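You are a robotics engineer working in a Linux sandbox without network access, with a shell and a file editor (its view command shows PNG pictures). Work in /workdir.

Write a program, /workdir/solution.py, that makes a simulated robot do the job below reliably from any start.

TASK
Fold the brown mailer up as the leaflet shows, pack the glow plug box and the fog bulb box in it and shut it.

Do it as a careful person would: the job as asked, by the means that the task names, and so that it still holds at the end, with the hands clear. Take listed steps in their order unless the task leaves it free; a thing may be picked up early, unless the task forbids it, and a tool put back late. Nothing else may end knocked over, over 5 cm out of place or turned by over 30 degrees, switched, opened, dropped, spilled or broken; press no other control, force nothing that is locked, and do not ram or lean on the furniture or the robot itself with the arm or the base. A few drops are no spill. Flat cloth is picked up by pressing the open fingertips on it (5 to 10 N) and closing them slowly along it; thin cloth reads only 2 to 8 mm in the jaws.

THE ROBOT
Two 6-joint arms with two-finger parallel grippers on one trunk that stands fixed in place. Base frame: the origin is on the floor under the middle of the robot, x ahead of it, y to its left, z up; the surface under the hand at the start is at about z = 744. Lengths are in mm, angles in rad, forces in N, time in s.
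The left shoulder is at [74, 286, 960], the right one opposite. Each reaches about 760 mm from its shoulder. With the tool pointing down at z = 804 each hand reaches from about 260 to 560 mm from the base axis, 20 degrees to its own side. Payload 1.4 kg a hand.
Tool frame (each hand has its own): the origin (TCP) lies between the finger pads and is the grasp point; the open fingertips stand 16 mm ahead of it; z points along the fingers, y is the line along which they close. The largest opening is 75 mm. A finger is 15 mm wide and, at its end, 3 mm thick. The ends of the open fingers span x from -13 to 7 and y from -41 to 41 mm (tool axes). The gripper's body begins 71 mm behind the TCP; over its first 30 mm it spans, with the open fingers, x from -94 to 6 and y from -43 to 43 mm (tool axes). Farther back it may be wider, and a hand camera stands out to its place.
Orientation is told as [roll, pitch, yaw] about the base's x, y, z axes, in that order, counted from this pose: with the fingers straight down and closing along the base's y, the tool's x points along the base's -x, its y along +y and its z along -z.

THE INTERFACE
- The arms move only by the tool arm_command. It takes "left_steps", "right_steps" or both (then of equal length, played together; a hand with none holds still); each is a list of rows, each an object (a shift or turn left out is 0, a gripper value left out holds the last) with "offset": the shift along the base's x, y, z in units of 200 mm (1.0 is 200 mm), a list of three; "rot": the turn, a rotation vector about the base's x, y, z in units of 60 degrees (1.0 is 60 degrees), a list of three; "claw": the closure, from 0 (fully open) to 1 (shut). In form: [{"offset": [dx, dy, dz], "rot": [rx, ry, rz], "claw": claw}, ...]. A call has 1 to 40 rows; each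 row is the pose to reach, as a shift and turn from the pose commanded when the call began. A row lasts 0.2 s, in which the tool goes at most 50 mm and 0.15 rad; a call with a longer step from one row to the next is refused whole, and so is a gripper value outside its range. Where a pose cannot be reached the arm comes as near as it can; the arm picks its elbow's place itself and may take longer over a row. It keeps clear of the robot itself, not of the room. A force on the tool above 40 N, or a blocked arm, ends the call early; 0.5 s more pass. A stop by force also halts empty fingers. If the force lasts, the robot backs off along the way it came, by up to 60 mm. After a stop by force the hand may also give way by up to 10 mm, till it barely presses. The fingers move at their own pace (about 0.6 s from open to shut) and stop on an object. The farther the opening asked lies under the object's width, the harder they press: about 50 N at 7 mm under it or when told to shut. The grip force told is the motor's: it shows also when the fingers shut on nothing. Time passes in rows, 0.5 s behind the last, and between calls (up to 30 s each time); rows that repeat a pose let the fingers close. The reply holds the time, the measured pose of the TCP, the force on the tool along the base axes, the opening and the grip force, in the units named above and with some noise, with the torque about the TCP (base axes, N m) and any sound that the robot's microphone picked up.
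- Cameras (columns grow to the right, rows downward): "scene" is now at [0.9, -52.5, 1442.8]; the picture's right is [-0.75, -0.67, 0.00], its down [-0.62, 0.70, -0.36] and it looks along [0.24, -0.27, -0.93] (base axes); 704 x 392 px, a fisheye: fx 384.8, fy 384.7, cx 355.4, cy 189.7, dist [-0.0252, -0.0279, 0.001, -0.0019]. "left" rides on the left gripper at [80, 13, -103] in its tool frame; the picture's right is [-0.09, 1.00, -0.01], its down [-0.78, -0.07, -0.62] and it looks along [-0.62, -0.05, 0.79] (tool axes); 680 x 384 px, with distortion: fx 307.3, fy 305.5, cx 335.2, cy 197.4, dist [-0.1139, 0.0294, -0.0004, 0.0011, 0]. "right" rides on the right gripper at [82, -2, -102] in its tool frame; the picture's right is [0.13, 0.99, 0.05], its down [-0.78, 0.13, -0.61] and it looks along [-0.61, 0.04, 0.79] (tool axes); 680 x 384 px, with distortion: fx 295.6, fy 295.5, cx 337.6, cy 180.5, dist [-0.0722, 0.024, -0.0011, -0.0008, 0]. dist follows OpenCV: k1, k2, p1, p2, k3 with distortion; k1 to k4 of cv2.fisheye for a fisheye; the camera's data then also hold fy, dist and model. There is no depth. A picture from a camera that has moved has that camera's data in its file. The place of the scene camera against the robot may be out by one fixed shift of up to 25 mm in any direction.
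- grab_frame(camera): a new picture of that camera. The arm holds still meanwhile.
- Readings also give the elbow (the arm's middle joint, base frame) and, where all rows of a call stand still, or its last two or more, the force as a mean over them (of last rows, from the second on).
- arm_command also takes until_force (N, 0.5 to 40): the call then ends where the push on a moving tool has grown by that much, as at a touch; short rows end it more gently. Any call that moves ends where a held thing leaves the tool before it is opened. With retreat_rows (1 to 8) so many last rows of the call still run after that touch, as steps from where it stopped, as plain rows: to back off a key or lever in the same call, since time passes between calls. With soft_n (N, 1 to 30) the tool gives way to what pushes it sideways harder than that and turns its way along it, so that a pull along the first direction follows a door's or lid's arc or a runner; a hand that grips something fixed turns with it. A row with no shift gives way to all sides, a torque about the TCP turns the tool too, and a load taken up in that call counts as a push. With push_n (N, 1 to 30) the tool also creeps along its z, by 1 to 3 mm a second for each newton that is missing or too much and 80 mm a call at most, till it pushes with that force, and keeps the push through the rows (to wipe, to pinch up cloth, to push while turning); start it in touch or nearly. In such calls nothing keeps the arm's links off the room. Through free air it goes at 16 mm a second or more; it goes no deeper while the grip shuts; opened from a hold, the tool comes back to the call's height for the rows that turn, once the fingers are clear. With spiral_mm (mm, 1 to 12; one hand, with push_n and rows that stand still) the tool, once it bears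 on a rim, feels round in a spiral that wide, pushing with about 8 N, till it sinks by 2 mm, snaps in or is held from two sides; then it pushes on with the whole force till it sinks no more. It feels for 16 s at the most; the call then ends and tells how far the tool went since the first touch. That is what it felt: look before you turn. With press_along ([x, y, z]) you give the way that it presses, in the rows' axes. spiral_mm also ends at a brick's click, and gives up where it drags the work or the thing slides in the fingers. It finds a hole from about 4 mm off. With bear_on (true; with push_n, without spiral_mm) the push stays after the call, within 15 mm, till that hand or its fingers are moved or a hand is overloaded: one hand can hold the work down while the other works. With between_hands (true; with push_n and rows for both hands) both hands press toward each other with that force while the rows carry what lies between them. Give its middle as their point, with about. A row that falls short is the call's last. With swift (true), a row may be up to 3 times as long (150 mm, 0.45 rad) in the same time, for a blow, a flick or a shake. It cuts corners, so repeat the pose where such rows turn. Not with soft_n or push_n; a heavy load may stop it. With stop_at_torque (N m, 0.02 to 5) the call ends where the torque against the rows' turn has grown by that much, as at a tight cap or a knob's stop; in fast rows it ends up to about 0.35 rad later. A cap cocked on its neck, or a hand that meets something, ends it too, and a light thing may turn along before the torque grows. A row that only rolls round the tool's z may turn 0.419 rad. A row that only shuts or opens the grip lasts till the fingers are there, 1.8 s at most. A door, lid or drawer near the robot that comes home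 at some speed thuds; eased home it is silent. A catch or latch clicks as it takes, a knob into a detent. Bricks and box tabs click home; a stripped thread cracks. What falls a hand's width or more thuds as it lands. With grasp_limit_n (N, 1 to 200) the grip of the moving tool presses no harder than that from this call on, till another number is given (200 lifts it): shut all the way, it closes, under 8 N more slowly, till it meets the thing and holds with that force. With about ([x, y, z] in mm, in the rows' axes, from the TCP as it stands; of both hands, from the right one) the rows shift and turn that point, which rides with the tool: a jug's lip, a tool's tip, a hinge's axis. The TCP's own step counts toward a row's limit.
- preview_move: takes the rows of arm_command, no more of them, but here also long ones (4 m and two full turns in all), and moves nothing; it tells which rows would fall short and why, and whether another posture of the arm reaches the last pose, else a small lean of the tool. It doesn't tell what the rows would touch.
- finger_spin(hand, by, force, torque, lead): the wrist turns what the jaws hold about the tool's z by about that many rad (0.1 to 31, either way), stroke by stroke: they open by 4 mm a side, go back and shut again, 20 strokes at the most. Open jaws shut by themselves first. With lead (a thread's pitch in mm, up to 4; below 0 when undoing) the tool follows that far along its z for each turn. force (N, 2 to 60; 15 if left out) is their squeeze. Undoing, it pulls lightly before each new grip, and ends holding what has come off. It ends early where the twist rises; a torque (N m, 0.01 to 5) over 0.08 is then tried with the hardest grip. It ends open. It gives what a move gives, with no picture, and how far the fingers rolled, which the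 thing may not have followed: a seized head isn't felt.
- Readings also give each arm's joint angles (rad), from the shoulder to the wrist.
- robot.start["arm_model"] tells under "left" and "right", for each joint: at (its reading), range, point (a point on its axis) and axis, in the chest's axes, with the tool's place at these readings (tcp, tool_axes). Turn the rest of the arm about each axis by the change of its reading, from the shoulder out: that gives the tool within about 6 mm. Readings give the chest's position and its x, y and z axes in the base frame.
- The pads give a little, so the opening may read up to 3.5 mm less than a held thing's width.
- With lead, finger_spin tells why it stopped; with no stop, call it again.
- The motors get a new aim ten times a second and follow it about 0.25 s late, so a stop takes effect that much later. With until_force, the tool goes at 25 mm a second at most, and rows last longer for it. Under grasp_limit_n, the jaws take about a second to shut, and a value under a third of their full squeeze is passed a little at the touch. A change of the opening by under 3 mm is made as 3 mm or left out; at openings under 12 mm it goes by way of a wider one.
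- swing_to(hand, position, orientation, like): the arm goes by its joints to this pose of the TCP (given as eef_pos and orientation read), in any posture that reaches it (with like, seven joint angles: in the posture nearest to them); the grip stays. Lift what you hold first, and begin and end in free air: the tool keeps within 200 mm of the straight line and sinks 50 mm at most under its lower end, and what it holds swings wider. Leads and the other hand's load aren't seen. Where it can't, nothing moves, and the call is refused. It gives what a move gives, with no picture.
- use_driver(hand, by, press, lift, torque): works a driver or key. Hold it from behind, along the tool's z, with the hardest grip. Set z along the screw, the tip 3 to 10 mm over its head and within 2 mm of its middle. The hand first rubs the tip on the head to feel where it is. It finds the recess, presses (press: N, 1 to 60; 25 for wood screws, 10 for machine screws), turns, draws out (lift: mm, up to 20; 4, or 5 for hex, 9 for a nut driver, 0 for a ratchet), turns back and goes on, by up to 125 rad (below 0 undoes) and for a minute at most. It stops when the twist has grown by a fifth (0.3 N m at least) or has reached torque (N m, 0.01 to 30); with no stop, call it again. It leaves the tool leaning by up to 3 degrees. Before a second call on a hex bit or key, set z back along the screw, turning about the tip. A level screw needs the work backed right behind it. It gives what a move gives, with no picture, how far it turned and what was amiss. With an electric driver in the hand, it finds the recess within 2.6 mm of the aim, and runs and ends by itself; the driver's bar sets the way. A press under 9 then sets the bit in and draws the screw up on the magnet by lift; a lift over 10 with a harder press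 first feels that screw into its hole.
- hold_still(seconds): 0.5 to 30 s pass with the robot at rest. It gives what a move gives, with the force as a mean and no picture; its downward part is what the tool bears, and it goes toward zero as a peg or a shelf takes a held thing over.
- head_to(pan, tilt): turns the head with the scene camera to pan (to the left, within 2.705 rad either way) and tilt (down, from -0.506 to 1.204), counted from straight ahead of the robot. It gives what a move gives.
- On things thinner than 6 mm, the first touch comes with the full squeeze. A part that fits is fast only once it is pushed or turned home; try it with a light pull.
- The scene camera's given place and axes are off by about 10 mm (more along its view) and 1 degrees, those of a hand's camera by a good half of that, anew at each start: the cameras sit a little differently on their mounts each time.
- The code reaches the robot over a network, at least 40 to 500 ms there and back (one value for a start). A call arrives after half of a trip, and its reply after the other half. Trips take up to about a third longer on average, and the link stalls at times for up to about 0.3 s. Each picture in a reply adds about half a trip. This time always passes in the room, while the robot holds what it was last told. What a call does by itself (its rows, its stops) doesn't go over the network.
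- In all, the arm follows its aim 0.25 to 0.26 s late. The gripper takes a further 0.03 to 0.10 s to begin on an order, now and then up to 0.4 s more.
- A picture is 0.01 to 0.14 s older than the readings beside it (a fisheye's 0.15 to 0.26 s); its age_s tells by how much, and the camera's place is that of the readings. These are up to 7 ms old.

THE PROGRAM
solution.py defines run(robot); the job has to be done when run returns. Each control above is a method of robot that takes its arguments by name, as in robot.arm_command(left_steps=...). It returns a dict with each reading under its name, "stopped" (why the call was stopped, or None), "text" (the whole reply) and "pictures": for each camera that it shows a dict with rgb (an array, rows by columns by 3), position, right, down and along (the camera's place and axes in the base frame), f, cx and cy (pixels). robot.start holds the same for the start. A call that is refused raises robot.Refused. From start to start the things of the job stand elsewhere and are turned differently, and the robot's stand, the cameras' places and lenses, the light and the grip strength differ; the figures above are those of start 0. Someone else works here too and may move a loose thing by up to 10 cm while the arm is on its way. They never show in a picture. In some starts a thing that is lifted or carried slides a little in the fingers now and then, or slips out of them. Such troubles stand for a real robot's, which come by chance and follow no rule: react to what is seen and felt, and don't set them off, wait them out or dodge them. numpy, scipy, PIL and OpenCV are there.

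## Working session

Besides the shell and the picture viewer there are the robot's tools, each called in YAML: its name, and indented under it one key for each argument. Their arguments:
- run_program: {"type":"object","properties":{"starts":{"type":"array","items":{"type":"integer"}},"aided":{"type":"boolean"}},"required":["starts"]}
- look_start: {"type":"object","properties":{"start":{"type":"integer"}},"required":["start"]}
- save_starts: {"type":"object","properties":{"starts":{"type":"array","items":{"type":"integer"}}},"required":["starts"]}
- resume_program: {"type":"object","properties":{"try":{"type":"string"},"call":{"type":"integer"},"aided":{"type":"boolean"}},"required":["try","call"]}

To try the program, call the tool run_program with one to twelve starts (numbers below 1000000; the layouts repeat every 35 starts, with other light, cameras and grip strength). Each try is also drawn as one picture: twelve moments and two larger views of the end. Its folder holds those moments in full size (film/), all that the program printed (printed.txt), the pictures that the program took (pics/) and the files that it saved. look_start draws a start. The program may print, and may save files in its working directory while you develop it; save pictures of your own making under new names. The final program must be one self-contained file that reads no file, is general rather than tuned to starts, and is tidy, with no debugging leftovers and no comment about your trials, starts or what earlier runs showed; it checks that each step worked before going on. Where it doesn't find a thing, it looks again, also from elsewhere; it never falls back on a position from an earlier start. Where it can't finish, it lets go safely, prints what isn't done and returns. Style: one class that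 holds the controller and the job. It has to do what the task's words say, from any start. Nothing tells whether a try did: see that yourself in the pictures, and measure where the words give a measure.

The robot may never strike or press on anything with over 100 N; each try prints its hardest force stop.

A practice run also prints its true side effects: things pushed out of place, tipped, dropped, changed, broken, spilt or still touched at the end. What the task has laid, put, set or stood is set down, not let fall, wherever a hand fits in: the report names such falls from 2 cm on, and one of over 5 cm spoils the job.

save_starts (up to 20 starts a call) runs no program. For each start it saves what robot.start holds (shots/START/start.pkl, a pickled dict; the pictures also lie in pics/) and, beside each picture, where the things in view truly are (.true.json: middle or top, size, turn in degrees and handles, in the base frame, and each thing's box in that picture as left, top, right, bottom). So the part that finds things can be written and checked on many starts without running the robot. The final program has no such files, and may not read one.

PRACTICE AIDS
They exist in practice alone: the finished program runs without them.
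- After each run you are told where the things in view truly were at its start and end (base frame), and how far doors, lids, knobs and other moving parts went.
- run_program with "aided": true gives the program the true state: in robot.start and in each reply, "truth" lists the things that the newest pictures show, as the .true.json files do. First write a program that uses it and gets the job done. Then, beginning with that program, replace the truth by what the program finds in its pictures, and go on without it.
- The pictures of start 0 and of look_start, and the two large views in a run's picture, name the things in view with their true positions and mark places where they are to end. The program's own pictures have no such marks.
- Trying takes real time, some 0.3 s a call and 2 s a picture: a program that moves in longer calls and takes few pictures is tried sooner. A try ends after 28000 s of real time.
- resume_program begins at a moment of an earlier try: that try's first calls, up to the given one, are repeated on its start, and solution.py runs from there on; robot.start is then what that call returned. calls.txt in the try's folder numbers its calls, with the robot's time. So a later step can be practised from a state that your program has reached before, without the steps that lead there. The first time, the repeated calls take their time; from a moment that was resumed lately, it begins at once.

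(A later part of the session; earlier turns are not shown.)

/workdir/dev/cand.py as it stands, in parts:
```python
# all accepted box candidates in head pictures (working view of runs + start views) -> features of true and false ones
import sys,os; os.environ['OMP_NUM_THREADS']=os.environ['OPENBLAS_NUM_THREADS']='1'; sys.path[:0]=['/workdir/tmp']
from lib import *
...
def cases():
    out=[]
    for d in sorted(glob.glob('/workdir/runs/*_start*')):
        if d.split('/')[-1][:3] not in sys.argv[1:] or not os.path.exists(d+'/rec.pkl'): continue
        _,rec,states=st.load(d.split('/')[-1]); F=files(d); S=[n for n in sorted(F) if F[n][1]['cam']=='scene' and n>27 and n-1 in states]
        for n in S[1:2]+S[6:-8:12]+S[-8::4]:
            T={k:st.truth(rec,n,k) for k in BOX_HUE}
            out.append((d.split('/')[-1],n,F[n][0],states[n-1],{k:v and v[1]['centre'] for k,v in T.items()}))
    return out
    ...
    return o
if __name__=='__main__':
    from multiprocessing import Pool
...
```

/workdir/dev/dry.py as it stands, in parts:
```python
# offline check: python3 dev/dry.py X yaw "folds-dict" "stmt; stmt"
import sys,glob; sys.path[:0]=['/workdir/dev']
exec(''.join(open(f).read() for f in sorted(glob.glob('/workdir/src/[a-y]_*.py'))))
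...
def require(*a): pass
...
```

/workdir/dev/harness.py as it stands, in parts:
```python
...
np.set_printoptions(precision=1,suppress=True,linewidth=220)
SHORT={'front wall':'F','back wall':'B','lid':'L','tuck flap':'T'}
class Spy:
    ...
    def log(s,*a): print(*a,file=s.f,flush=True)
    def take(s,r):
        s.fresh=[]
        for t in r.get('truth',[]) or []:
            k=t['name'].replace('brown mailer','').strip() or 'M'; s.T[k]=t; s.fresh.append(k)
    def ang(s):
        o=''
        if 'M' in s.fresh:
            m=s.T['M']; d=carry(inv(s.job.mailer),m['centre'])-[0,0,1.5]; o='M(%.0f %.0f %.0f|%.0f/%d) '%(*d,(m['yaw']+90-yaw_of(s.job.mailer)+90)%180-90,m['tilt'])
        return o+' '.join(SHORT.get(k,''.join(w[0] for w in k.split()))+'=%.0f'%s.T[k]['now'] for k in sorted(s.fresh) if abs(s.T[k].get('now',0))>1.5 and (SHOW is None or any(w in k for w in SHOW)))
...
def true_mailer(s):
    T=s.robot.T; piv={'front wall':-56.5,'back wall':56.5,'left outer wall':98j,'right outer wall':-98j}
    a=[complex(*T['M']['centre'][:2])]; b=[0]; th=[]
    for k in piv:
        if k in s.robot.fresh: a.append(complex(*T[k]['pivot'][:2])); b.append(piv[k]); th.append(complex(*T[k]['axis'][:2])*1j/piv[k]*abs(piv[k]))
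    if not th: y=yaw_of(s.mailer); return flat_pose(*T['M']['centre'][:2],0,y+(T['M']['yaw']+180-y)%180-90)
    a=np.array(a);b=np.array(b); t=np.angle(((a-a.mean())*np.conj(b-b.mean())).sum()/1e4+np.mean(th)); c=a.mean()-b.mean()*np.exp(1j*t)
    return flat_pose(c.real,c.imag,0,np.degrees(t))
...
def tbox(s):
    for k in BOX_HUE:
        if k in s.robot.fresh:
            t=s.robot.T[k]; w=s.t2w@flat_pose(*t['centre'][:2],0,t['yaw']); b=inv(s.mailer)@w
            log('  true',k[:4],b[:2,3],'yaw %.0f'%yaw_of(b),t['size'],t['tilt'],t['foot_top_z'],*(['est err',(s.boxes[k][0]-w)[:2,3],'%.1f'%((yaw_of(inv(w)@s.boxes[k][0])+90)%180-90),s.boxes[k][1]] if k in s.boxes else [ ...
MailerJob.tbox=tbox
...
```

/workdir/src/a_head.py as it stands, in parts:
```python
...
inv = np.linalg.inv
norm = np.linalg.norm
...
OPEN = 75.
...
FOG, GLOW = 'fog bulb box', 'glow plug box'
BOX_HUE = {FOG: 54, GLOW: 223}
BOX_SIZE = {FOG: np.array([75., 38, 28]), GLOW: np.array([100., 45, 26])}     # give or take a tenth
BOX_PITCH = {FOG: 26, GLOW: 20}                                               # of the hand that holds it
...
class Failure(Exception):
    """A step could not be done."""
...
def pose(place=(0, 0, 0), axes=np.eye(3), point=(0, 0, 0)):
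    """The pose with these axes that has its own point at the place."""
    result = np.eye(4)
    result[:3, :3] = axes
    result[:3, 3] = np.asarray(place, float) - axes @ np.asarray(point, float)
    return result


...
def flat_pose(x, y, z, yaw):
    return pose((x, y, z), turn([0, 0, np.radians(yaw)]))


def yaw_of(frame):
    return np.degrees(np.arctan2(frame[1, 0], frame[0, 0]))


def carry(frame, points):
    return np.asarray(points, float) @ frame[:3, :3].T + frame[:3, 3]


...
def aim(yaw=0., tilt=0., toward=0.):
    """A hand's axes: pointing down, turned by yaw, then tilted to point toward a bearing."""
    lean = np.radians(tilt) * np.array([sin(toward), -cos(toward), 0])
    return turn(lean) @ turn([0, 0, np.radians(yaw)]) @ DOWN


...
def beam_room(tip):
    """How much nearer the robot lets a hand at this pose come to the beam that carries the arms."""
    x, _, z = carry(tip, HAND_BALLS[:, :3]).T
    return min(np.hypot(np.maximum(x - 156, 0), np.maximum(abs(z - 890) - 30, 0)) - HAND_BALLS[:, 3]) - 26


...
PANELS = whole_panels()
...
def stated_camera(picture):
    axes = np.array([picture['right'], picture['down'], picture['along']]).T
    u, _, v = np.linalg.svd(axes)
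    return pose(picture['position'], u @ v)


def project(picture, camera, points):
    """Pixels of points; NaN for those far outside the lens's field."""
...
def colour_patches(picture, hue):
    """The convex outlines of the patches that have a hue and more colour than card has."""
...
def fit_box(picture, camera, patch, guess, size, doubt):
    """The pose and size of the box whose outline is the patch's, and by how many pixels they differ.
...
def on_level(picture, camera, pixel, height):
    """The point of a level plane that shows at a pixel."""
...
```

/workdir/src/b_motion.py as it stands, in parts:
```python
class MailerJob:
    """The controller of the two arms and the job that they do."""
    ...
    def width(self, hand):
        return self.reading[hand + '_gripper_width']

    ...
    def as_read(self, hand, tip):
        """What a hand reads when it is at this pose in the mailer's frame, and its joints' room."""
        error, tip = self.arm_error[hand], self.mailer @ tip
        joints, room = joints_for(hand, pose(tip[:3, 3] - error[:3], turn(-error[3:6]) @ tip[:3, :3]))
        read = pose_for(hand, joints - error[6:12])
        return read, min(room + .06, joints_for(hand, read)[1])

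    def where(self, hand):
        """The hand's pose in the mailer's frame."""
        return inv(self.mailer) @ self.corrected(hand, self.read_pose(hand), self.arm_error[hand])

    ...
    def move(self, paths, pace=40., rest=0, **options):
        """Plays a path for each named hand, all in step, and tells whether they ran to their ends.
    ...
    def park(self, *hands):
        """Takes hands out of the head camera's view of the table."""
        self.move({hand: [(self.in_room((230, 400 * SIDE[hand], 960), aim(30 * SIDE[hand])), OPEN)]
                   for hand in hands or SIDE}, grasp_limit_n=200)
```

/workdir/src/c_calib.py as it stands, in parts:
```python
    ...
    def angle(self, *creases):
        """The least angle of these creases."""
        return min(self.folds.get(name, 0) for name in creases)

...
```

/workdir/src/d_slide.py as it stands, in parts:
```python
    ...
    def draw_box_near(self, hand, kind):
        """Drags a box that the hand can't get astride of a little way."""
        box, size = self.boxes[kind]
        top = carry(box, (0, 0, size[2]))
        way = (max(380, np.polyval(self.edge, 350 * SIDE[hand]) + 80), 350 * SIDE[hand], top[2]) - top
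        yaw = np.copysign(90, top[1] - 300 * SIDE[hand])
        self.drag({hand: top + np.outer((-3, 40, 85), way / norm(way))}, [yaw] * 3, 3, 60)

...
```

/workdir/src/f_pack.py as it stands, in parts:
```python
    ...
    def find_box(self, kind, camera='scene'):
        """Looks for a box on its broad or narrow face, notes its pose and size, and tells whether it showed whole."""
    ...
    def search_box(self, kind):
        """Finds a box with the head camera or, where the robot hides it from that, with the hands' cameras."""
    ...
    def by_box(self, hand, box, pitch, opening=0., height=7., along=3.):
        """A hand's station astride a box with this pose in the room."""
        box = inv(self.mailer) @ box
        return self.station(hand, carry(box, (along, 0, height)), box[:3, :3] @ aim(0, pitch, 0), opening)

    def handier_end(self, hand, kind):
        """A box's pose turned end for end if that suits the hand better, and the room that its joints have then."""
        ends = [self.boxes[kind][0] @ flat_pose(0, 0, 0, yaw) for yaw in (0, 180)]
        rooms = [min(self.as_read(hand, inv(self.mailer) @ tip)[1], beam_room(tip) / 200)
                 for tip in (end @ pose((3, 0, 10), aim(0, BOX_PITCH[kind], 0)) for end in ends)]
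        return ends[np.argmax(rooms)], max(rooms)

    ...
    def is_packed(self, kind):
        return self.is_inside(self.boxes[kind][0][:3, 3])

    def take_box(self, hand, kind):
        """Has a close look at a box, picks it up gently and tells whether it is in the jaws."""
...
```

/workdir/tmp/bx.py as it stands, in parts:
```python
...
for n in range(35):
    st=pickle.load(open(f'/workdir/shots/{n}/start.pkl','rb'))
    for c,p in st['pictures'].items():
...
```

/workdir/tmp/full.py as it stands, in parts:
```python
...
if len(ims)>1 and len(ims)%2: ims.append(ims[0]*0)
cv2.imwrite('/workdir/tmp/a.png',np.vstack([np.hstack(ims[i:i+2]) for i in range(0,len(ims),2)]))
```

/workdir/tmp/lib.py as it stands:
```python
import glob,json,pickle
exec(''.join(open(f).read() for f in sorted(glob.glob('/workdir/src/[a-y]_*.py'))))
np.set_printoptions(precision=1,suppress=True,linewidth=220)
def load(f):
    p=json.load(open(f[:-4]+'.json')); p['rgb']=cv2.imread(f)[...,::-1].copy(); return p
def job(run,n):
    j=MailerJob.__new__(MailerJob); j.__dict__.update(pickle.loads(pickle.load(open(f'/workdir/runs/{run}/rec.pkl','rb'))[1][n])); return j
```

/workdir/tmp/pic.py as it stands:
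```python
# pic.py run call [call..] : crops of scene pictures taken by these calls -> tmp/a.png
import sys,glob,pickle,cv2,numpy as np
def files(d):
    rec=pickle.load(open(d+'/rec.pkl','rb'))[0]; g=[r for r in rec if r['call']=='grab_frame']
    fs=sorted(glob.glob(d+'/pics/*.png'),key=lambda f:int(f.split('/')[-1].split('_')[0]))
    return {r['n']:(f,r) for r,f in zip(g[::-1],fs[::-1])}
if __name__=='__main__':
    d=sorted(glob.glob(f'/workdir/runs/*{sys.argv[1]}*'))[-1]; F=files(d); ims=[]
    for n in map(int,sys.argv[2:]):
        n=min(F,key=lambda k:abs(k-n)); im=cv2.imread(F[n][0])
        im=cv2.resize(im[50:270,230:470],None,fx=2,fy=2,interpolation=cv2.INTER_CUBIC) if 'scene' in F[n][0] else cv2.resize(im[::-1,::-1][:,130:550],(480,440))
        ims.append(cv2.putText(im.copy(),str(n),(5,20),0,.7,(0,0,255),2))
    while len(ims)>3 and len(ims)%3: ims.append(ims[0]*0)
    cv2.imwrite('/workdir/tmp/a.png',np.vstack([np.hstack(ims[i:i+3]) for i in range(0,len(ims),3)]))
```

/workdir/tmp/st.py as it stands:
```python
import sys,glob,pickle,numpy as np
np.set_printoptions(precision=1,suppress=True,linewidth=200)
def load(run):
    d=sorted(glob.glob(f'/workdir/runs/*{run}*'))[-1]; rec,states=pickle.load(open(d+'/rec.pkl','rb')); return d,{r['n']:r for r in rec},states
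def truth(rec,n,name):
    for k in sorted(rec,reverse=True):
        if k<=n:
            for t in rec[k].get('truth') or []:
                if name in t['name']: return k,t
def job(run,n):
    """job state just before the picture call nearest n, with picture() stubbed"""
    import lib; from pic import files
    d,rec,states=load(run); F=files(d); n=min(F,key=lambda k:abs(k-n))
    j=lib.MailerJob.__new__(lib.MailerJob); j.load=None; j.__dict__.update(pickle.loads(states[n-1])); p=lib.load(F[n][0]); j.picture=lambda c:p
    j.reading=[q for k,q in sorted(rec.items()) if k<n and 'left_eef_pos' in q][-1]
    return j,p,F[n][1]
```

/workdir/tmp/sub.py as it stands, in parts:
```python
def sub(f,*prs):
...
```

save_starts:
  starts: [140,141,142,143,144,145,146,147,148,149,150,151,152,153,154,155,156,157,158,159]

```text
shots/140: start.pkl, pics/000_scene.true.json, pics/000_right.true.json, pics/000_left.true.json
shots/141: start.pkl, pics/000_scene.true.json, pics/000_right.true.json, pics/000_left.true.json
shots/142: start.pkl, pics/000_scene.true.json, pics/000_right.true.json, pics/000_left.true.json
shots/143: start.pkl, pics/000_scene.true.json, pics/000_right.true.json, pics/000_left.true.json
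shots/144: start.pkl, pics/000_scene.true.json, pics/000_right.true.json, pics/000_left.true.json
shots/145: start.pkl, pics/000_scene.true.json, pics/000_right.true.json, pics/000_left.true.json
shots/146: start.pkl, pics/000_scene.true.json, pics/000_right.true.json, pics/000_left.true.json
shots/147: start.pkl, pics/000_scene.true.json, pics/000_right.true.json, pics/000_left.true.json
shots/148: start.pkl, pics/000_scene.true.json, pics/000_right.true.json, pics/000_left.true.json
shots/149: start.pkl, pics/000_scene.true.json, pics/000_right.true.json, pics/000_left.true.json
shots/150: start.pkl, pics/000_scene.true.json, pics/000_right.true.json, pics/000_left.true.json
shots/151: start.pkl, pics/000_scene.true.json, pics/000_right.true.json, pics/000_left.true.json
shots/152: start.pkl, pics/000_scene.true.json, pics/000_right.true.json, pics/000_left.true.json
shots/153: start.pkl, pics/000_scene.true.json, pics/000_right.true.json, pics/000_left.true.json
shots/154: start.pkl, pics/000_scene.true.json, pics/000_right.true.json, pics/000_left.true.json
shots/155: start.pkl, pics/000_scene.true.json, pics/000_right.true.json, pics/000_left.true.json
shots/156: start.pkl, pics/000_scene.true.json, pics/000_right.true.json, pics/000_left.true.json
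shots/157: start.pkl, pics/000_scene.true.json, pics/000_right.true.json, pics/000_left.true.json
shots/158: start.pkl, pics/000_scene.true.json, pics/000_right.true.json, pics/000_left.true.json
shots/159: start.pkl, pics/000_scene.true.json, pics/000_right.true.json, pics/000_left.true.json
```

save_starts:
  starts: [160,161,162,163,164,165,166,167,168,169,170,171,172,173,174,175,176,177,178,179]

```text
shots/160: start.pkl, pics/000_scene.true.json, pics/000_right.true.json, pics/000_left.true.json
shots/161: start.pkl, pics/000_scene.true.json, pics/000_right.true.json, pics/000_left.true.json
shots/162: start.pkl, pics/000_scene.true.json, pics/000_right.true.json, pics/000_left.true.json
shots/163: start.pkl, pics/000_scene.true.json, pics/000_right.true.json, pics/000_left.true.json
shots/164: start.pkl, pics/000_scene.true.json, pics/000_right.true.json, pics/000_left.true.json
shots/165: start.pkl, pics/000_scene.true.json, pics/000_right.true.json, pics/000_left.true.json
shots/166: start.pkl, pics/000_scene.true.json, pics/000_right.true.json, pics/000_left.true.json
shots/167: start.pkl, pics/000_scene.true.json, pics/000_right.true.json, pics/000_left.true.json
shots/168: start.pkl, pics/000_scene.true.json, pics/000_right.true.json, pics/000_left.true.json
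shots/169: start.pkl, pics/000_scene.true.json, pics/000_right.true.json, pics/000_left.true.json
shots/170: start.pkl, pics/000_scene.true.json, pics/000_right.true.json, pics/000_left.true.json
shots/171: start.pkl, pics/000_scene.true.json, pics/000_right.true.json, pics/000_left.true.json
shots/172: start.pkl, pics/000_scene.true.json, pics/000_right.true.json, pics/000_left.true.json
shots/173: start.pkl, pics/000_scene.true.json, pics/000_right.true.json, pics/000_left.true.json
shots/174: start.pkl, pics/000_scene.true.json, pics/000_right.true.json, pics/000_left.true.json
shots/175: start.pkl, pics/000_scene.true.json, pics/000_right.true.json, pics/000_left.true.json
shots/176: start.pkl, pics/000_scene.true.json, pics/000_right.true.json, pics/000_left.true.json
shots/177: start.pkl, pics/000_scene.true.json, pics/000_right.true.json, pics/000_left.true.json
shots/178: start.pkl, pics/000_scene.true.json, pics/000_right.true.json, pics/000_left.true.json
shots/179: start.pkl, pics/000_scene.true.json, pics/000_right.true.json, pics/000_left.true.json
```

save_starts:
  starts: [180,181,182,183,184,185,186,187,188,189,190,191,192,193,194,195,196,197,198,199]

```text
shots/180: start.pkl, pics/000_scene.true.json, pics/000_right.true.json, pics/000_left.true.json
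shots/181: start.pkl, pics/000_scene.true.json, pics/000_right.true.json, pics/000_left.true.json
shots/182: start.pkl, pics/000_scene.true.json, pics/000_right.true.json, pics/000_left.true.json
shots/183: start.pkl, pics/000_scene.true.json, pics/000_right.true.json, pics/000_left.true.json
shots/184: start.pkl, pics/000_scene.true.json, pics/000_right.true.json, pics/000_left.true.json
shots/185: start.pkl, pics/000_scene.true.json, pics/000_right.true.json, pics/000_left.true.json
shots/186: start.pkl, pics/000_scene.true.json, pics/000_right.true.json, pics/000_left.true.json
shots/187: start.pkl, pics/000_scene.true.json, pics/000_right.true.json, pics/000_left.true.json
shots/188: start.pkl, pics/000_scene.true.json, pics/000_right.true.json, pics/000_left.true.json
shots/189: start.pkl, pics/000_scene.true.json, pics/000_right.true.json, pics/000_left.true.json
shots/190: start.pkl, pics/000_scene.true.json, pics/000_right.true.json, pics/000_left.true.json
shots/191: start.pkl, pics/000_scene.true.json, pics/000_right.true.json, pics/000_left.true.json
shots/192: start.pkl, pics/000_scene.true.json, pics/000_right.true.json, pics/000_left.true.json
shots/193: start.pkl, pics/000_scene.true.json, pics/000_right.true.json, pics/000_left.true.json
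shots/194: start.pkl, pics/000_scene.true.json, pics/000_right.true.json, pics/000_left.true.json
shots/195: start.pkl, pics/000_scene.true.json, pics/000_right.true.json, pics/000_left.true.json
shots/196: start.pkl, pics/000_scene.true.json, pics/000_right.true.json, pics/000_left.true.json
shots/197: start.pkl, pics/000_scene.true.json, pics/000_right.true.json, pics/000_left.true.json
shots/198: start.pkl, pics/000_scene.true.json, pics/000_right.true.json, pics/000_left.true.json
shots/199: start.pkl, pics/000_scene.true.json, pics/000_right.true.json, pics/000_left.true.json
```

```bash
cd /workdir && cat > dev/light.py <<'EOF'
import sys,os; sys.path[:0]=['/workdir/tmp']
from lib import *
def truth(s):
    T={}
    for f in glob.glob(f'/workdir/shots/{s}/pics/*.true.json'):
        d=json.load(open(f)); d=d if isinstance(d,list) else d.get('things',d)
        for t in d: T[t['name'].replace('brown mailer','').strip() or 'M']=t
    return T
def tpose(T):
    piv={'front wall':-56.5,'back wall':56.5,'left outer wall':98j,'right outer wall':-98j}
    a=[complex(*T['M']['centre'][:2])]; b=[0]; th=[]
    for k in piv:
        if k in T: a.append(complex(*T[k]['pivot'][:2])); b.append(piv[k]); th.append(complex(*T[k]['axis'][:2])*1j/piv[k]*abs(piv[k]))
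    a=np.array(a);b=np.array(b); t=np.angle(((a-a.mean())*np.conj(b-b.mean())).sum()/1e4+np.mean(th)); c=a.mean()-b.mean()*np.exp(1j*t)
    return flat_pose(c.real,c.imag,T['M']['centre'][2]-1.5,np.degrees(t))
def masks(p,M,m):
    a=np.zeros(p['rgb'].shape[:2],np.uint8); g=np.stack(np.mgrid[-200:360:2.,-300:300:2.],-1).reshape(-1,2)
    sh=np.zeros((280,300),np.uint8)
    for *_,o in PANELS.values(): cv2.fillPoly(sh,[np.int32((o[:,::-1]+(300,200))/2)],1)
    din=cv2.distanceTransform(sh,cv2.DIST_L2,3).ravel()*2; dout=cv2.distanceTransform(1-sh,cv2.DIST_L2,3).ravel()*2
    px=project(p,stated_camera(p),carry(M,np.c_[g,0*g[:,0]])); ok=np.isfinite(px[:,0])&(px>2).all(1)&(px<np.array(a.shape[::-1])-3).all(1)
    return [tuple(np.int32(px[ok&s][:,::-1]).T) for s in (din>m,(dout>m)&(dout<m+50))]
STARTS=sorted(int(d) for d in os.listdir('/workdir/shots'))
if __name__=='__main__':
    R=[]
    for s in STARTS:
        T=truth(s)
        if 'M' not in T or 'front wall' not in T: continue
        for k in BOX_HUE:
            if k in T and T[k]['tilt']: print(s,T[k])
        M=tpose(T)
        for c in('scene','left','right'):
            p=load(f'/workdir/shots/{s}/pics/000_{c}.png'); i,o=masks(p,M,25); rgb=cv2.GaussianBlur(p['rgb'].astype('f'),(0,0),1)
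            if len(i[0])<3000: continue
            a,b=rgb[i],rgb[o]; a=a[a.mean(1)>.75*np.percentile(a.mean(1),80)]
            R.append((s,c,np.median(a,0),np.percentile(a,90,0),np.median(b[b.mean(1)>.35*np.median(a)],0)))
    pickle.dump(R,open('/workdir/tmp/light.pkl','wb'))
EOF
python3 dev/light.py; python3 - <<'EOF'
import pickle,numpy as np
np.set_printoptions(precision=2,suppress=True,linewidth=200)
R=pickle.load(open('/workdir/tmp/light.pkl','rb')); W=lambda c:np.log((c[0]+.5*c[1]+12)/(1.5*c[2]+12))
for cam in('scene','left','right'):
    S=[r for r in R if r[1]==cam]; q=(0,2,5,10,25,50,75,90,95,98,100)
    print(cam,len(S)); print(' card R',np.percentile([r[2][0] for r in S],q).round()); print(' card B90',np.percentile([r[3][2] for r in S],q).round()); print(' table',np.percentile([r[4].mean() for r in S],q).round()); print(' dW',np.nanpercentile([W(r[2])-W(r[4]) for r in S],q)); print(' dlogL',np.nanpercentile([np.log(r[2].mean()/r[4].mean()) for r in S],q))
    print([(r[0],int(r[3][2])) for r in sorted(S,key=lambda r:-r[3][2])[:10]])
EOF
```

```text
scene 102
 card R [184. 190. 199. 204. 215. 228. 242. 254. 254. 255. 255.]
 card B90 [143. 147. 151. 158. 165. 179. 191. 204. 210. 213. 226.]
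 table [ 98. 103. 107. 112. 119. 128. 142. 156. 166. 171. 173.]
 dW [0.11 0.15 0.16 0.18 0.2  0.22 0.25 0.27 0.29 0.29 0.32]
 dlogL [0.24 0.25 0.28 0.3  0.34 0.45 0.52 0.57 0.6  0.63 0.65]
[(168, 226), (149, 220), (187, 213), (133, 212), (20, 211), (127, 210), (111, 207), (137, 206), (152, 206), (177, 204)]
left 98
 card R [168. 185. 192. 198. 212. 224. 239. 252. 254. 255. 255.]
 card B90 [129. 131. 141. 145. 156. 172. 181. 191. 203. 210. 225.]
 table [ 99. 105. 107. 110. 122. 135. 147. 160. 175. 178. 198.]
 dW [0.14 0.16 0.17 0.19 0.21 0.24 0.27 0.3  0.31 0.34 0.36]
 dlogL [0.16 0.18 0.2  0.23 0.28 0.37 0.44 0.5  0.52 0.58 0.59]
[(170, 225), (132, 212), (29, 210), (199, 208), (136, 206), (126, 202), (108, 201), (109, 197), (154, 195), (149, 192)]
right 98
 card R [184. 189. 191. 198. 208. 225. 241. 254. 254. 254. 254.]
 card B90 [139. 144. 149. 152. 161. 171. 184. 195. 205. 215. 227.]
 table [ 98. 104. 109. 112. 120. 137. 149. 160. 172. 179. 184.]
 dW [0.09 0.12 0.16 0.17 0.21 0.25 0.27 0.3  0.33 0.35 0.36]
 dlogL [0.18 0.19 0.21 0.22 0.29 0.38 0.46 0.53 0.55 0.58 0.61]
[(12, 227), (17, 217), (16, 214), (7, 211), (168, 211), (188, 204), (169, 202), (178, 201), (11, 200), (25, 196)]
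```

```bash
cd /workdir && cat > dev/boxes.py <<'EOF'
# box finding on the start pictures of shots/
import sys,os; os.environ['OMP_NUM_THREADS']=os.environ['OPENBLAS_NUM_THREADS']='1'; sys.path[:0]=['/workdir/dev']
from light import *
cv2.setNumThreads(1)
def one(a):
    s,c=a; T=truth(s); p=load(f'/workdir/shots/{s}/pics/000_{c}.png'); o=[]
    j=MailerJob.__new__(MailerJob); j.locked={}; j.picture=lambda c:p; j.eye=lambda c:stated_camera(p); j.mirages=[]
    z=[T[k]['foot_top_z'][0] for k in('M',FOG,GLOW) if k in T]
    if not z: return o
    j.mailer=pose((400,0,z[0]))
    for k in BOX_HUE:
        j.boxes={}; found=j.find_box(k,c); t=T.get(k)
        if found and (t is None or norm(j.boxes[k][0][:2,3]-t['centre'][:2])>60): o.append(('FALSE',s,c,k,project(p,stated_camera(p),j.boxes[k][0][:3,3]))); continue
        if t is None: continue
        px=project(p,stated_camera(p),t['centre'])
        if found:
            b,sz=j.boxes[k]; o.append(('ok' if sz[1]>sz[2] and abs((yaw_of(b)-t['yaw']+90)%180-90)<12 else 'ODD',s,c,k,px))
        elif np.all(px>25) and np.all(px<np.array(p['rgb'].shape[1::-1])-25): o.append(('miss',s,c,k,px))
    return o
def sheet(L,r=28,z=2,cols=14):
    ims=[]
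    for w,s,c,k,px in L:
        im=cv2.getRectSubPix(cv2.imread(f'/workdir/shots/{s}/pics/000_{c}.png'),(2*r,2*r) if c=='scene' else (4*r,4*r),tuple(map(float,px)))
        ims.append(cv2.putText(cv2.resize(im,(2*r*z,2*r*z),interpolation=cv2.INTER_CUBIC),f'{w[0]}{s}{c[0]}{k[0]}',(0,11),0,.4,(0,0,255),1))
    while len(ims)%cols: ims.append(ims[0]*0)
    cv2.imwrite('/workdir/tmp/a.png',np.vstack([np.hstack(ims[i:i+cols]) for i in range(0,len(ims),cols)]))
if __name__=='__main__':
    from multiprocessing import Pool; from collections import Counter
    L=sum(Pool(2).map(one,[(s,c) for s in STARTS for c in sys.argv[1:]]),[]); print(Counter((l[0],l[3][:4]) for l in L))
    sheet(sorted([l for l in L if l[0]!='ok'],key=lambda l:l[:2])[:84])
EOF
time python3 dev/boxes.py scene
```

```text
Counter({('ok', 'fog '): 114, ('ok', 'glow'): 111, ('miss', 'fog '): 14, ('miss', 'glow'): 14, ('ODD', 'glow'): 7, ('ODD', 'fog '): 5})
real	0m22.196s
user	0m40.332s
sys	0m1.195s
```

View /workdir/tmp/a.png

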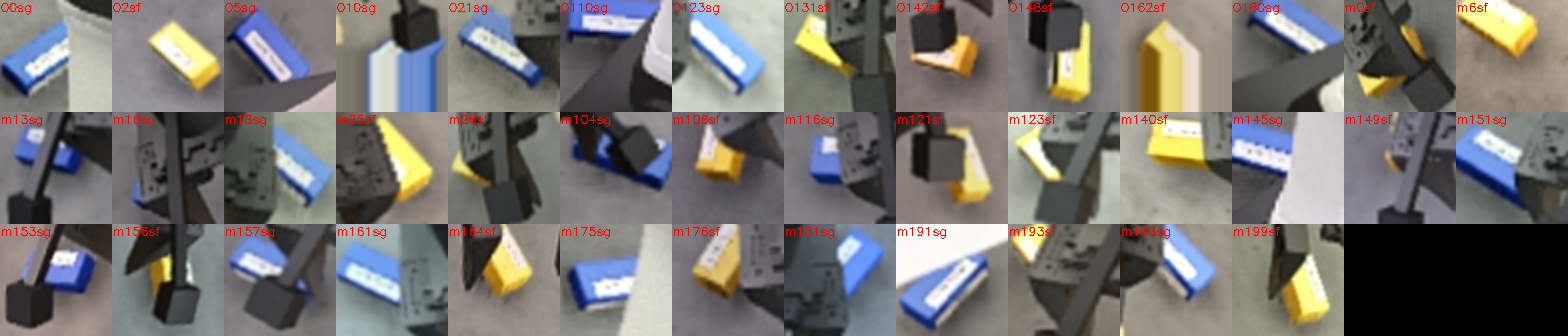

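```bash
cd /workdir && cat > tmp/t.py <<'EOF'
import sys; sys.path[:0]=['/workdir/dev','/workdir/tmp']
from light import *
import st
def rep(p,eye,level,k,tag):
    rgb = p['rgb'].astype(np.float32) + 6
    grey = np.ptp(rgb, axis=2) < .2 * rgb.max(2)
    rgb /= np.median((rgb / rgb.mean(2, keepdims=True))[grey], 0)
    hsv=cv2.cvtColor(cv2.GaussianBlur(rgb, (0, 0), .6), cv2.COLOR_RGB2HSV)
    for q in colour_patches(p,BOX_HUE[k]):
        x,y,_=on_level(p,eye,(q.min(0)+q.max(0))/2,level+14)
        if not(120<x<800 and abs(y)<750): continue
        o=[]
        for order in([0,1,2],[0,2,1]):
            f=min((fit_box(p,eye,q,flat_pose(x,y,level,yaw),BOX_SIZE[k][order],(30,30,.3,.003,.003,1,.06)) for yaw in(0,60,120)),key=lambda f:f[2]); o.append('%.2f/%.1f'%(f[1][0]/BOX_SIZE[k][0],f[2]))
        if f[2]<4: print(tag,k[:4],'%.0f %.0f'%(x,y),*o)
    return hsv
for s,k in((6,FOG),(191,GLOW),(2,FOG),(123,GLOW)):
    T=truth(s); p=load(f'/workdir/shots/{s}/pics/000_scene.png'); hsv=rep(p,stated_camera(p),T[k]['foot_top_z'][0],k,s); u,v=np.int32(project(p,stated_camera(p),T[k]['centre'])); w=hsv[v-25:v+25,u-25:u+25].reshape(-1,3); print('   ',T[k]['size'],np.percentile(w[w[:,1]>.34],(10,50,90),axis=0).T.round(2).tolist())
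for r,n,k in(('088_start50',31,FOG),('088_start50',230,FOG),('088_start48',31,GLOW),('088_start40',79,GLOW)):
    j,p,_=st.job(r,n); rep(p,j.scene_camera,j.mailer[2,3],k,r)
EOF
python3 tmp/t.py
```

```text
6 fog  317 339 0.86/2.3 0.87/2.0
6 fog  316 337 0.79/2.4 0.80/2.1
    [71.0, 36.0, 26.0] [[40.51, 51.19, 72.73], [0.35, 0.5, 0.72], [122.94, 228.48, 259.16]]
191 glow 502 291 0.99/2.0 1.00/1.8
191 glow 468 307 0.44/2.9 0.45/2.9
    [102.0, 46.0, 27.0] [[222.29, 223.41, 227.03], [0.39, 0.51, 0.68], [129.84, 223.17, 247.24]]
2 fog  437 353 0.88/1.6 0.89/1.5
2 fog  420 333 0.41/3.1 0.42/3.0
    [71.0, 36.0, 26.0] [[43.5, 58.11, 62.99], [0.35, 0.38, 0.71], [176.25, 255.41, 263.57]]
123 glow 543 -287 0.94/1.8 0.94/1.5
    [102.0, 46.0, 26.0] [[216.01, 217.69, 225.21], [0.38, 0.44, 0.56], [157.41, 258.89, 266.29]]
088_start50 fog  396 -394 0.67/2.3 0.67/2.4
088_start50 fog  381 -389 0.40/3.1 0.41/3.0
088_start48 glow 645 -656 1.02/2.6 1.03/1.3
088_start48 glow 419 557 0.59/2.5 0.58/2.7
088_start48 glow 418 553 0.52/2.7 0.52/2.8
088_start40 glow 221 -417 0.87/1.7 0.90/1.2
088_start40 glow 221 -396 0.65/2.9 0.66/2.7
```

```bash
cd /workdir && cat tmp/sub.py && cat > tmp/ed.py <<'EOF'
from sub import sub
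sub('a_head','''    rgb /= np.median((rgb / rgb.mean(2, keepdims=True))[grey], 0)
''','''    cast = np.median((rgb / rgb.mean(2, keepdims=True))[grey], 0)
    rgb = np.minimum(rgb / cast, rgb.max() / cast.max())
''','''    """The convex outlines of the patches that have a hue and more colour than card has."""''',
'''    """The convex outlines of the patches that have a hue, and more colour than card and than their surroundings."""''',
'''            if abs(np.median(hues[core]) - hue) < 13 and fine.any():
''','''            around = (cv2.dilate(np.uint8(core), np.ones((11, 11))) > 0) & (labels != label)
            if abs(np.median(hues[core]) - hue) < 13 and np.median(strength[around]) < .7 * np.median(strength[core]) and fine.any():
''','''    return np.log((rgb[..., 0] + .5 * rgb[..., 1] + 12) / (1.5 * rgb[..., 2] + 12)), rgb.mean(2)
''','''    red, green, blue = cv2.split(rgb)
    warmth = np.log((red + .5 * green + 12) / (1.5 * blue + 12))
    if np.mean(green[150:, 200:500] > 245) > .01:     # overexposed card has lost its colour
        warmth = np.where((red > 248) & (blue < 248), np.maximum(warmth, np.percentile(warmth, 35) + .22), warmth)
    return warmth, rgb.mean(2)
''')
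EOF
cd tmp && python3 ed.py && cd .. && python3 tmp/t.py | grep -v '^  '
```

```text
def sub(f,*prs):
    import glob; f=glob.glob('/workdir/src/'+f+'*')[0]; s=open(f).read()
    for a,b in zip(prs[::2],prs[1::2]):
        if isinstance(a,tuple):
            i=s.index(a[0]); j=s.index(a[1],i+1) if a[1] else len(s); s=s[:i]+b+s[j:]
        else:
            assert a in s,a; s=s.replace(a,b)
    open(f,'w').write(s)
6 fog  317 339 0.86/2.3 0.87/2.0
6 fog  316 337 0.79/2.4 0.80/2.1
191 glow 502 291 0.99/2.0 1.00/1.8
191 glow 468 306 0.44/2.9 0.45/2.9
2 fog  436 353 0.88/1.6 0.89/1.5
2 fog  420 333 0.41/3.1 0.42/3.0
123 glow 543 -287 0.94/1.8 0.94/1.5
088_start50 fog  486 -272 0.97/0.8 0.98/0.9
088_start50 fog  396 -394 0.63/2.3 0.63/2.5
088_start50 fog  381 -389 0.40/3.1 0.41/3.1
088_start48 glow 645 -656 1.02/2.6 1.03/1.3
088_start48 glow 419 557 0.59/2.5 0.58/2.7
088_start48 glow 418 553 0.52/2.7 0.52/2.8
088_start40 glow 221 -417 0.87/1.7 0.90/1.2
088_start40 glow 221 -396 0.65/2.9 0.66/2.7
```

```bash
cd /workdir && cat > tmp/t1.py <<'EOF'
import sys; sys.path[:0]=['/workdir/dev','/workdir/tmp']
from light import *
import st
ims=[]
for r,n,k,(u,v) in(('088_start50',230,FOG,(540,215)),('088_start48',31,GLOW,(605,134))):
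    j,p,_=st.job(r,n); im=cv2.resize(p['rgb'][v-40:v+40,u-50:u+50,::-1],None,fx=4,fy=4)
    for q in colour_patches(p,BOX_HUE[k]): cv2.polylines(im,[np.int32(4*(q-(u-50,v-40))+2)],True,(0,0,255))
    ims.append(im); print(p['rgb'][v,u])
cv2.imwrite('/workdir/tmp/a.png',np.hstack(ims))
EOF
python3 tmp/t1.py
```

```text
[184 171 177]
[31 40 49]
```

View /workdir/tmp/a.png

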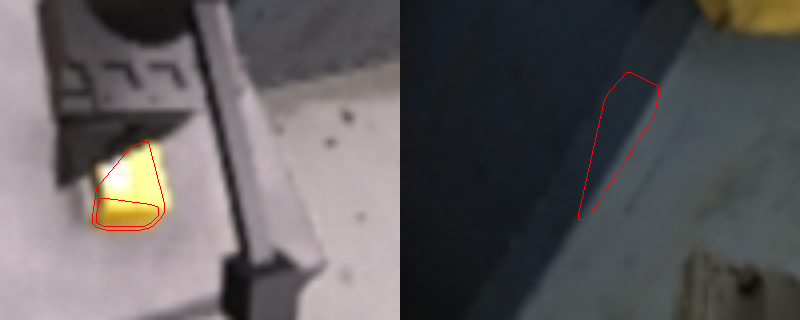

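```bash
cd /workdir && cat > tmp/ed.py <<'EOF'
from sub import sub
sub('a_head','''            if abs(np.median(hues[core]) - hue) < 13 and np.median(strength[around]) < .7 * np.median(strength[core]) and fine.any():
''','''            vivid = np.percentile(light[core], 80) > 125 and np.median(strength[around]) < .7 * np.median(strength[core])
            if vivid and abs(np.median(hues[core]) - hue) < 13 and fine.any():
''','''ROLLED = {'outer': 90, 'top': 84, 'inner': 96,''','''ROLLED = {'outer': 90, 'top': 88, 'inner': 91,''')
sub('f_pack',"(([0, 1, 2], 1), ([0, 2, 1], 1.6))","(([0, 1, 2], 1), ([0, 2, 1], 2))",
"if abs(scaled[0] / size[0] - 1) < .16 and miss < (1.6 if camera == 'scene' else 4):","if abs(scaled[0] / size[0] - 1) < .17 and odds * miss < (2.4 if camera == 'scene' else 4):")
EOF
cd tmp && python3 ed.py && cd .. && sed -i 's/        for n in S\[1:2\]+S\[6:-8:12\]+S\[-8::4\]:/        S=[n for n in S if min([q for k,q in sorted(rec.items()) if k<n and "left_eef_pos" in q][-1][h+"_eef_pos"][2] for h in SIDE)>960]\n        for n in S[1::3][:12]:/' dev/cand.py && python3 dev/cand.py 078 080 088 | grep -v start47 | cut -c1-110 | uniq -w 17; python3 dev/boxes.py scene; python3 dev/boxes.py left right
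```

```text
160
miss 080_start70 331 fog  [439.0, 47.0, 761.0] lid 90
miss 080_start72 341 fog  [433.0, 52.0, 764.0] lid 90
miss 080_start73 331 fog  [420.0, -48.0, 758.0] lid 90
miss 080_start74 356 fog  [444.0, -58.0, 750.0] lid 90
miss 080_start76 342 fog  [431.0, 49.0, 762.0] lid 90
miss 088_start48 31 glow [412.0, 588.0, 751.0] lid 0
miss 088_start51 337 fog  [477.0, -63.0, 754.0] lid 90
miss 088_start52 343 fog  [433.0, -44.0, 759.0] lid 90
miss 088_start53 379 fog  [430.0, 51.0, 757.0] lid 90
Counter({('ok', 'glow'): 119, ('ok', 'fog '): 114, ('miss', 'fog '): 13, ('miss', 'glow'): 10, ('ODD', 'fog '): 7, ('ODD', 'glow'): 4})
Counter({('ok', 'glow'): 147, ('ok', 'fog '): 126, ('miss', 'fog '): 57, ('miss', 'glow'): 30, ('ODD', 'fog '): 10, ('FALSE', 'glow'): 8, ('FALSE', 'fog '): 5, ('ODD', 'glow'): 4})
```

View /workdir/tmp/a.png

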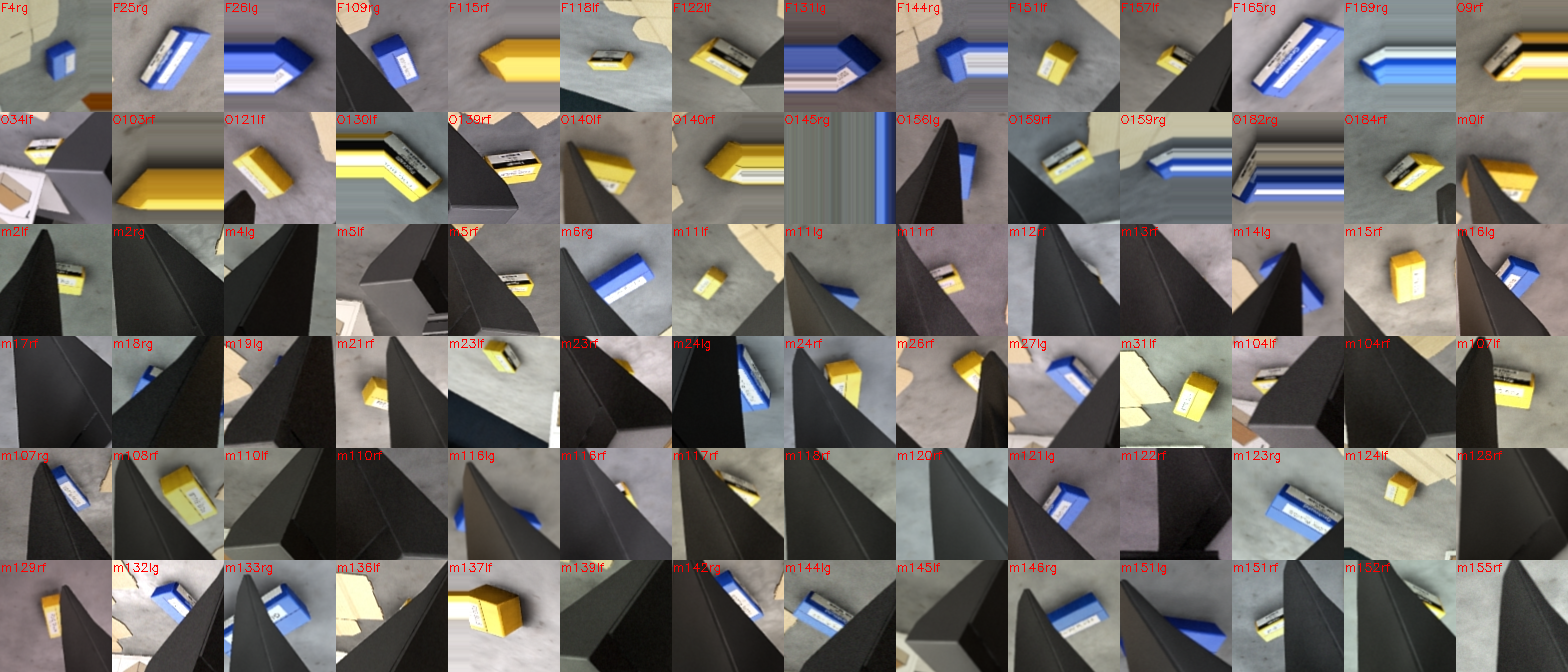

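```bash
cd /workdir && cat > tmp/t1.py <<'EOF'
import sys; sys.path[:0]=['/workdir/dev','/workdir/tmp']
from light import *
R={k:[] for k in BOX_HUE}; C=[]
for s in STARTS:
    for c in('scene','left','right'):
        d=json.load(open(f'/workdir/shots/{s}/pics/000_{c}.true.json')); d=d if isinstance(d,list) else d.get('things',d)
        p=load(f'/workdir/shots/{s}/pics/000_{c}.png')
        rgb = p['rgb'].astype(np.float32) + 6
        grey = np.ptp(rgb, axis=2) < .2 * rgb.max(2)
        cast = np.median((rgb / rgb.mean(2, keepdims=True))[grey], 0)
        rgb = np.minimum(rgb / cast, rgb.max() / cast.max())
        hsv=cv2.cvtColor(cv2.GaussianBlur(rgb, (0, 0), .6), cv2.COLOR_RGB2HSV)
        for t in d:
            if t['name'] in R:
                b=[v for k,v in t.items() if 'box' in k][0]; w=hsv[max(b[1],0):b[3],max(b[0],0):b[2]].reshape(-1,3); w=w[(w[:,1]>.27)&(abs(w[:,0]-BOX_HUE[t['name']])<30)&(w[:,2]>80)]
                if len(w)>250: top=w[w[:,2]>np.percentile(w[:,2],60)]; R[t['name']].append((s,c,*np.median(top,0),np.percentile(w[:,0],10)))
for k,v in R.items():
    a=np.array([r[2:] for r in v]); print(k,len(a)); print(np.nanpercentile(a,(0,1,3,10,50,90,97,99,100),axis=0).T.round(2).tolist())
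print([(r[:2],np.round(r[2:],2).tolist()) for r in R[FOG] if r[:2] in((15,'right'),(31,'left'),(124,'left'),(11,'left'),(108,'right'),(6,'scene'))])
EOF
python3 tmp/t1.py 2>&1 | sed 's/\([0-9]\.[0-9][0-9]\)[0-9]*/\1/g'
```

```text
Traceback (most recent call last):
  File "/workdir/tmp/t1.py", line 15, in <module>
    b=[v for k,v in t.items() if 'box' in k][0]; w=hsv[max(b[1],0):b[3],max(b[0],0):b[2]].reshape(-1,3); w=w[(w[:,1]>.27)&(abs(w[:,0]-BOX_HUE[t['name']])<30)&(w[:,2]>80)]
      ~~~~~~~~~~~~~~~~~~~~~~~~~~~~~~~~~~~~~~^^^
IndexError: list index out of range
```

```bash
cd /workdir && python3 -c "
import json;d=json.load(open('shots/100/pics/000_scene.true.json')); d=d if isinstance(d,list) else d['things']; print([t for t in d if 'fog' in t['name']])"
```

```text
[{'name': 'fog bulb box', 'centre': [450.0, -249.0, 747.0], 'size': [72.0, 36.0, 26.0], 'yaw': 63.0, 'tilt': 0, 'foot_top_z': [734.0, 760.0], 'box': [545, 180, 581, 220]}]
```

```bash
cd /workdir && sed -i "s/if t\['name'\] in R:/if t['name'] in R and 'box' in t:/" tmp/t1.py && python3 tmp/t1.py 2>&1 | sed 's/\([0-9]\.[0-9][0-9]\)[0-9]*/\1/g'
```

```text
numpy/_core/fromnumeric.py:3860: RuntimeWarning: Mean of empty slice.
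  return _methods._mean(a, axis=axis, dtype=dtype,
numpy/_core/_methods.py:136: RuntimeWarning: invalid value encountered in divide
  ret = um.true_divide(
fog bulb box 302
[[40.79, 42.1, 46.62, 50.1, 57.49, 60.26, 61.71, 63.33, 68.08], [0.28, 0.31, 0.33, 0.38, 0.48, 0.57, 0.62, 0.72, 0.86], [155.61, 194.46, 201.37, 221.52, 245.03, 254.88, 257.8, 258.78, 260.23], [32.69, 35.62, 36.58, 37.94, 41.81, 46.13, 47.49, 50.48, 51.98]]
glow plug box 312
[[211.35, 212.5, 214.3, 218.21, 222.05, 225.26, 226.54, 227.32, 229.58], [0.31, 0.38, 0.41, 0.43, 0.49, 0.55, 0.58, 0.6, 0.68], [142.76, 184.98, 201.26, 211.52, 238.62, 252.85, 256.29, 257.95, 259.57], [210.0, 211.53, 213.64, 217.44, 221.48, 224.68, 226.12, 226.91, 228.62]]
[((6, 'scene'), [60.02, 0.31, 239.86, 40.02]), ((11, 'left'), [59.88, 0.31, 245.07, 39.84]), ((15, 'right'), [58.04, 0.46, 242.91, 39.70]), ((31, 'left'), [59.65, 0.36, 250.19, 41.08]), ((108, 'right'), [60.25, 0.34, 194.47, 43.43]), ((124, 'left'), [53.77, 0.46, 243.16, 35.61])]
```

```bash
cd /workdir && cat > tmp/ed.py <<'EOF'
from sub import sub
sub('a_head','''    strength *= (abs(hues - hue) < 17) & (light > 60)
''','''    strength *= (abs(hues - hue) < 17) & (light > 60)
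    strength *= np.interp(abs(hues - 62), (4, 12), (1.35, 1))     # overexposed yellow is pale
''')
sub('f_pack',('    def handier_end','    def is_inside'),'''    def handier_end(self, hand, kind, like=None):
        """A box's pose, turned end for end if that suits the hand or is more like a given one, and the joints' room."""
        ends = [self.boxes[kind][0] @ flat_pose(0, 0, 0, yaw) for yaw in (0, 180)]
        ends = [end for end in ends if like is None or abs(yaw_of(inv(like) @ end)) <= 90]
        rooms = [min(self.as_read(hand, inv(self.mailer) @ tip)[1], beam_room(tip) / 200)
                 for tip in (end @ pose((3, 0, 10), aim(0, BOX_PITCH[kind], 0)) for end in ends)]
        return ends[np.argmax(rooms)], max(rooms)

''',('    def take_box','        opening, above ='),'''    def take_box(self, hand, kind):
        """Has a close look at a box, and picks it up gently or else draws it nearer. Tells whether it is in the jaws."""
        seen, pitch, inside = self.handier_end(hand, kind)[0], BOX_PITCH[kind], self.is_packed(kind)
        if not inside:
            self.move({hand: [self.by_box(hand, seen, 0, OPEN, 80, -25)]}, rest=1)
            if not self.find_box(kind, hand):
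                return False
        box, room = self.handier_end(hand, kind, seen)
        if room < .015:
            self.park(hand)
            if not inside and self.handier_end(hand, kind)[1] < .1:
                self.draw_box_near(hand, kind)
            return False
''',('''        self.park()
        self.search_box(kind)
        if self.handier_end''','        self.boxes[kind][1][1] = '),'''        for _ in range(3):
            self.park()
            self.search_box(kind)
            if self.take_box(hand, kind):
                break
        else:
            raise Failure(f'the {hand} hand has missed the {kind}')
''','''        if self.width(hand) > 20:
            self.load = hand, self.width(hand)
        return bool(self.load)
''','''        require(self.width(hand) > 20, f'the {hand} hand has missed the {kind}')
        self.load = hand, self.width(hand)
        return True
''',"            raise Failure(f'the {hand} hand has missed the {kind}')","            raise Failure(f'the {hand} hand does not get at the {kind}')")
sub('d_slide','''        if self.handier_end(hand, kind)[1] < .03:
            self.draw_box_near(hand, kind)
        elif self.take_box(hand, kind):
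''','''        if self.take_box(hand, kind):
''')
EOF
cd tmp && python3 ed.py && cd .. && python3 dev/boxes.py scene; python3 dev/boxes.py left right;  python3 dev/cand.py 078 080 088 | grep -v 'start47\|lid 90' | cut -c1-110 | uniq -w 17;  python3 tmp/lg.py 088_start48 170 245 | grep -v '215) w75\|22[0-9]) w7' | cut -c1-150
```

```text
Counter({('ok', 'glow'): 119, ('ok', 'fog '): 118, ('miss', 'fog '): 12, ('miss', 'glow'): 10, ('ODD', 'glow'): 4, ('ODD', 'fog '): 4, ('FALSE', 'fog '): 1})
Counter({('ok', 'glow'): 147, ('ok', 'fog '): 130, ('miss', 'fog '): 50, ('miss', 'glow'): 30, ('ODD', 'fog '): 11, ('FALSE', 'glow'): 8, ('FALSE', 'fog '): 6, ('ODD', 'glow'): 4})
160
FALSE 080_start70 331 fog  2.0 [457.4 -16.4] [69.1 35.  25.8] [369.3 183.2] [439.0, 47.0, 761.0]
FALSE 080_start76 342 fog  2.2 [471.3 -16.9] [67.8 34.3 25.3] [350.2 203.9] [431.0, 49.0, 762.0]
miss 088_start48 31 glow [412.0, 588.0, 751.0] lid 0
170 l(-127 -291 16) M(-3 6 3|-0/0)
171 l(-129 -293 79)e(0 2 -6)
174 look (345 10|28) u0.00
177 l(92 268 180) w75 r(-180 -244 180) w75
179 l(99 61 28) r(-21 -119 28)
180 l(127 25 -3)e(-11 14 7)F(0 1 10) r(29 -161 -2)e(-13 9 6)F(-4 0 7) M(14 -16 3|4/0)
181 l(116 40 54) r(15 -152 53)
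SETBACK there is no room to fold the mailer
183 l(103 45 141) w34 M(0 2 3|0/0)
185 r(-7 -137 141) w34
188 look (370 -2|32) u0.00
191 l(96 284 180) w75 r(-212 -208 180) w75 M(-3 6 3|-0/0)
# 2 raise the front wall @ 192
193 look (369 -2|32) u0.00
194 l(-22 61 27)
195 l(-24 93 -10)e(2 -24 11)F(-0 1 26)
196 look (369 -2|32) u0.00
197 r(-81 -126 18) w60
198 r(-80 -126 1) w60
199 r(-82 -99 4)e(2 -20 0)F(7 -4 8) w60
200 r(-80 -84 49)e(0 -11 -2) w60 rfe=52
201 r(-86 -92 36) w25 rfe=70
202 r(-86 -92 36) w25
203 r(-81 -96 21) w2 rfe=90
204 r(-56 -96 31)F(-6 -3 -2) w2 F=50
205 r(-74 -96 26)F(0 1 7) w2 F=22
206 r(-74 -96 26) w24 rfe=77
207 r(-74 -96 28) w2 F=20 rfe=90
208 r(-43 -96 29)e(-10 1 3) w2 F=69
209 r(-68 -96 30) w2 F=35
210 r(-68 -96 30) w24 rfe=78
211 r(-68 -96 32) w2 F=30 rfe=90
212 r(-35 -96 26)e(-10 1 4)F(-6 -4 -0) w2 F=80
213 r(-63 -96 32) w2 F=40
214 r(-65 -96 32) w24 F=38 rfe=76
215 r(-75 -110 87) w60 rfe=52
216 l(121 269 150) r(-185 -224 150) w60
217 look (370 -1|32) u0.00 front:34 rfe:50
# 3 raise the back wall @ 217
218 look (370 -1|32) u0.00
219 l(-22 61 27)
220 l(-24 93 -10)e(2 -23 11)F(-1 -0 28)
221 look (370 -1|32) u0.00
222 r(-68 -116 28) w60
223 r(-68 -96 28) w24 rfe=74
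224 r(-68 -96 28) w24
225 r(-67 -96 29) w2 rfe=90
226 l(120 268 150)
227 look (371 -1|32) u0.00 ERR right front ear:-35 rfe:55
228 l(234 80 43) w75
229 r(-80 -96 23)e(5 0 1) w2 M(-7 6 4|1/1) F=23
230 l(234 46 43) w75
231 r(-73 -96 27) w24 M(-12 14 3|-0/0) F=40 rfe=66
232 r(-83 -110 82) w60 rfe=52
233 r(-12 -26 27)
234 r(-61 -29 -19)e(40 -0 19)F(-3 -1 26)
235 l(63 47 207) w75
236 l(210 116 117) w75
237 l(122 268 150) w75
238 r(-190 -222 150)
239 look (359 0|31) u0.00 rfe:52
SETBACK the back wall does not stay up
243 look (359 0|31) u0.00
244 l(-22 61 27)
245 l(-24 93 -9)e(4 -23 10)F(-0 1 26)
```

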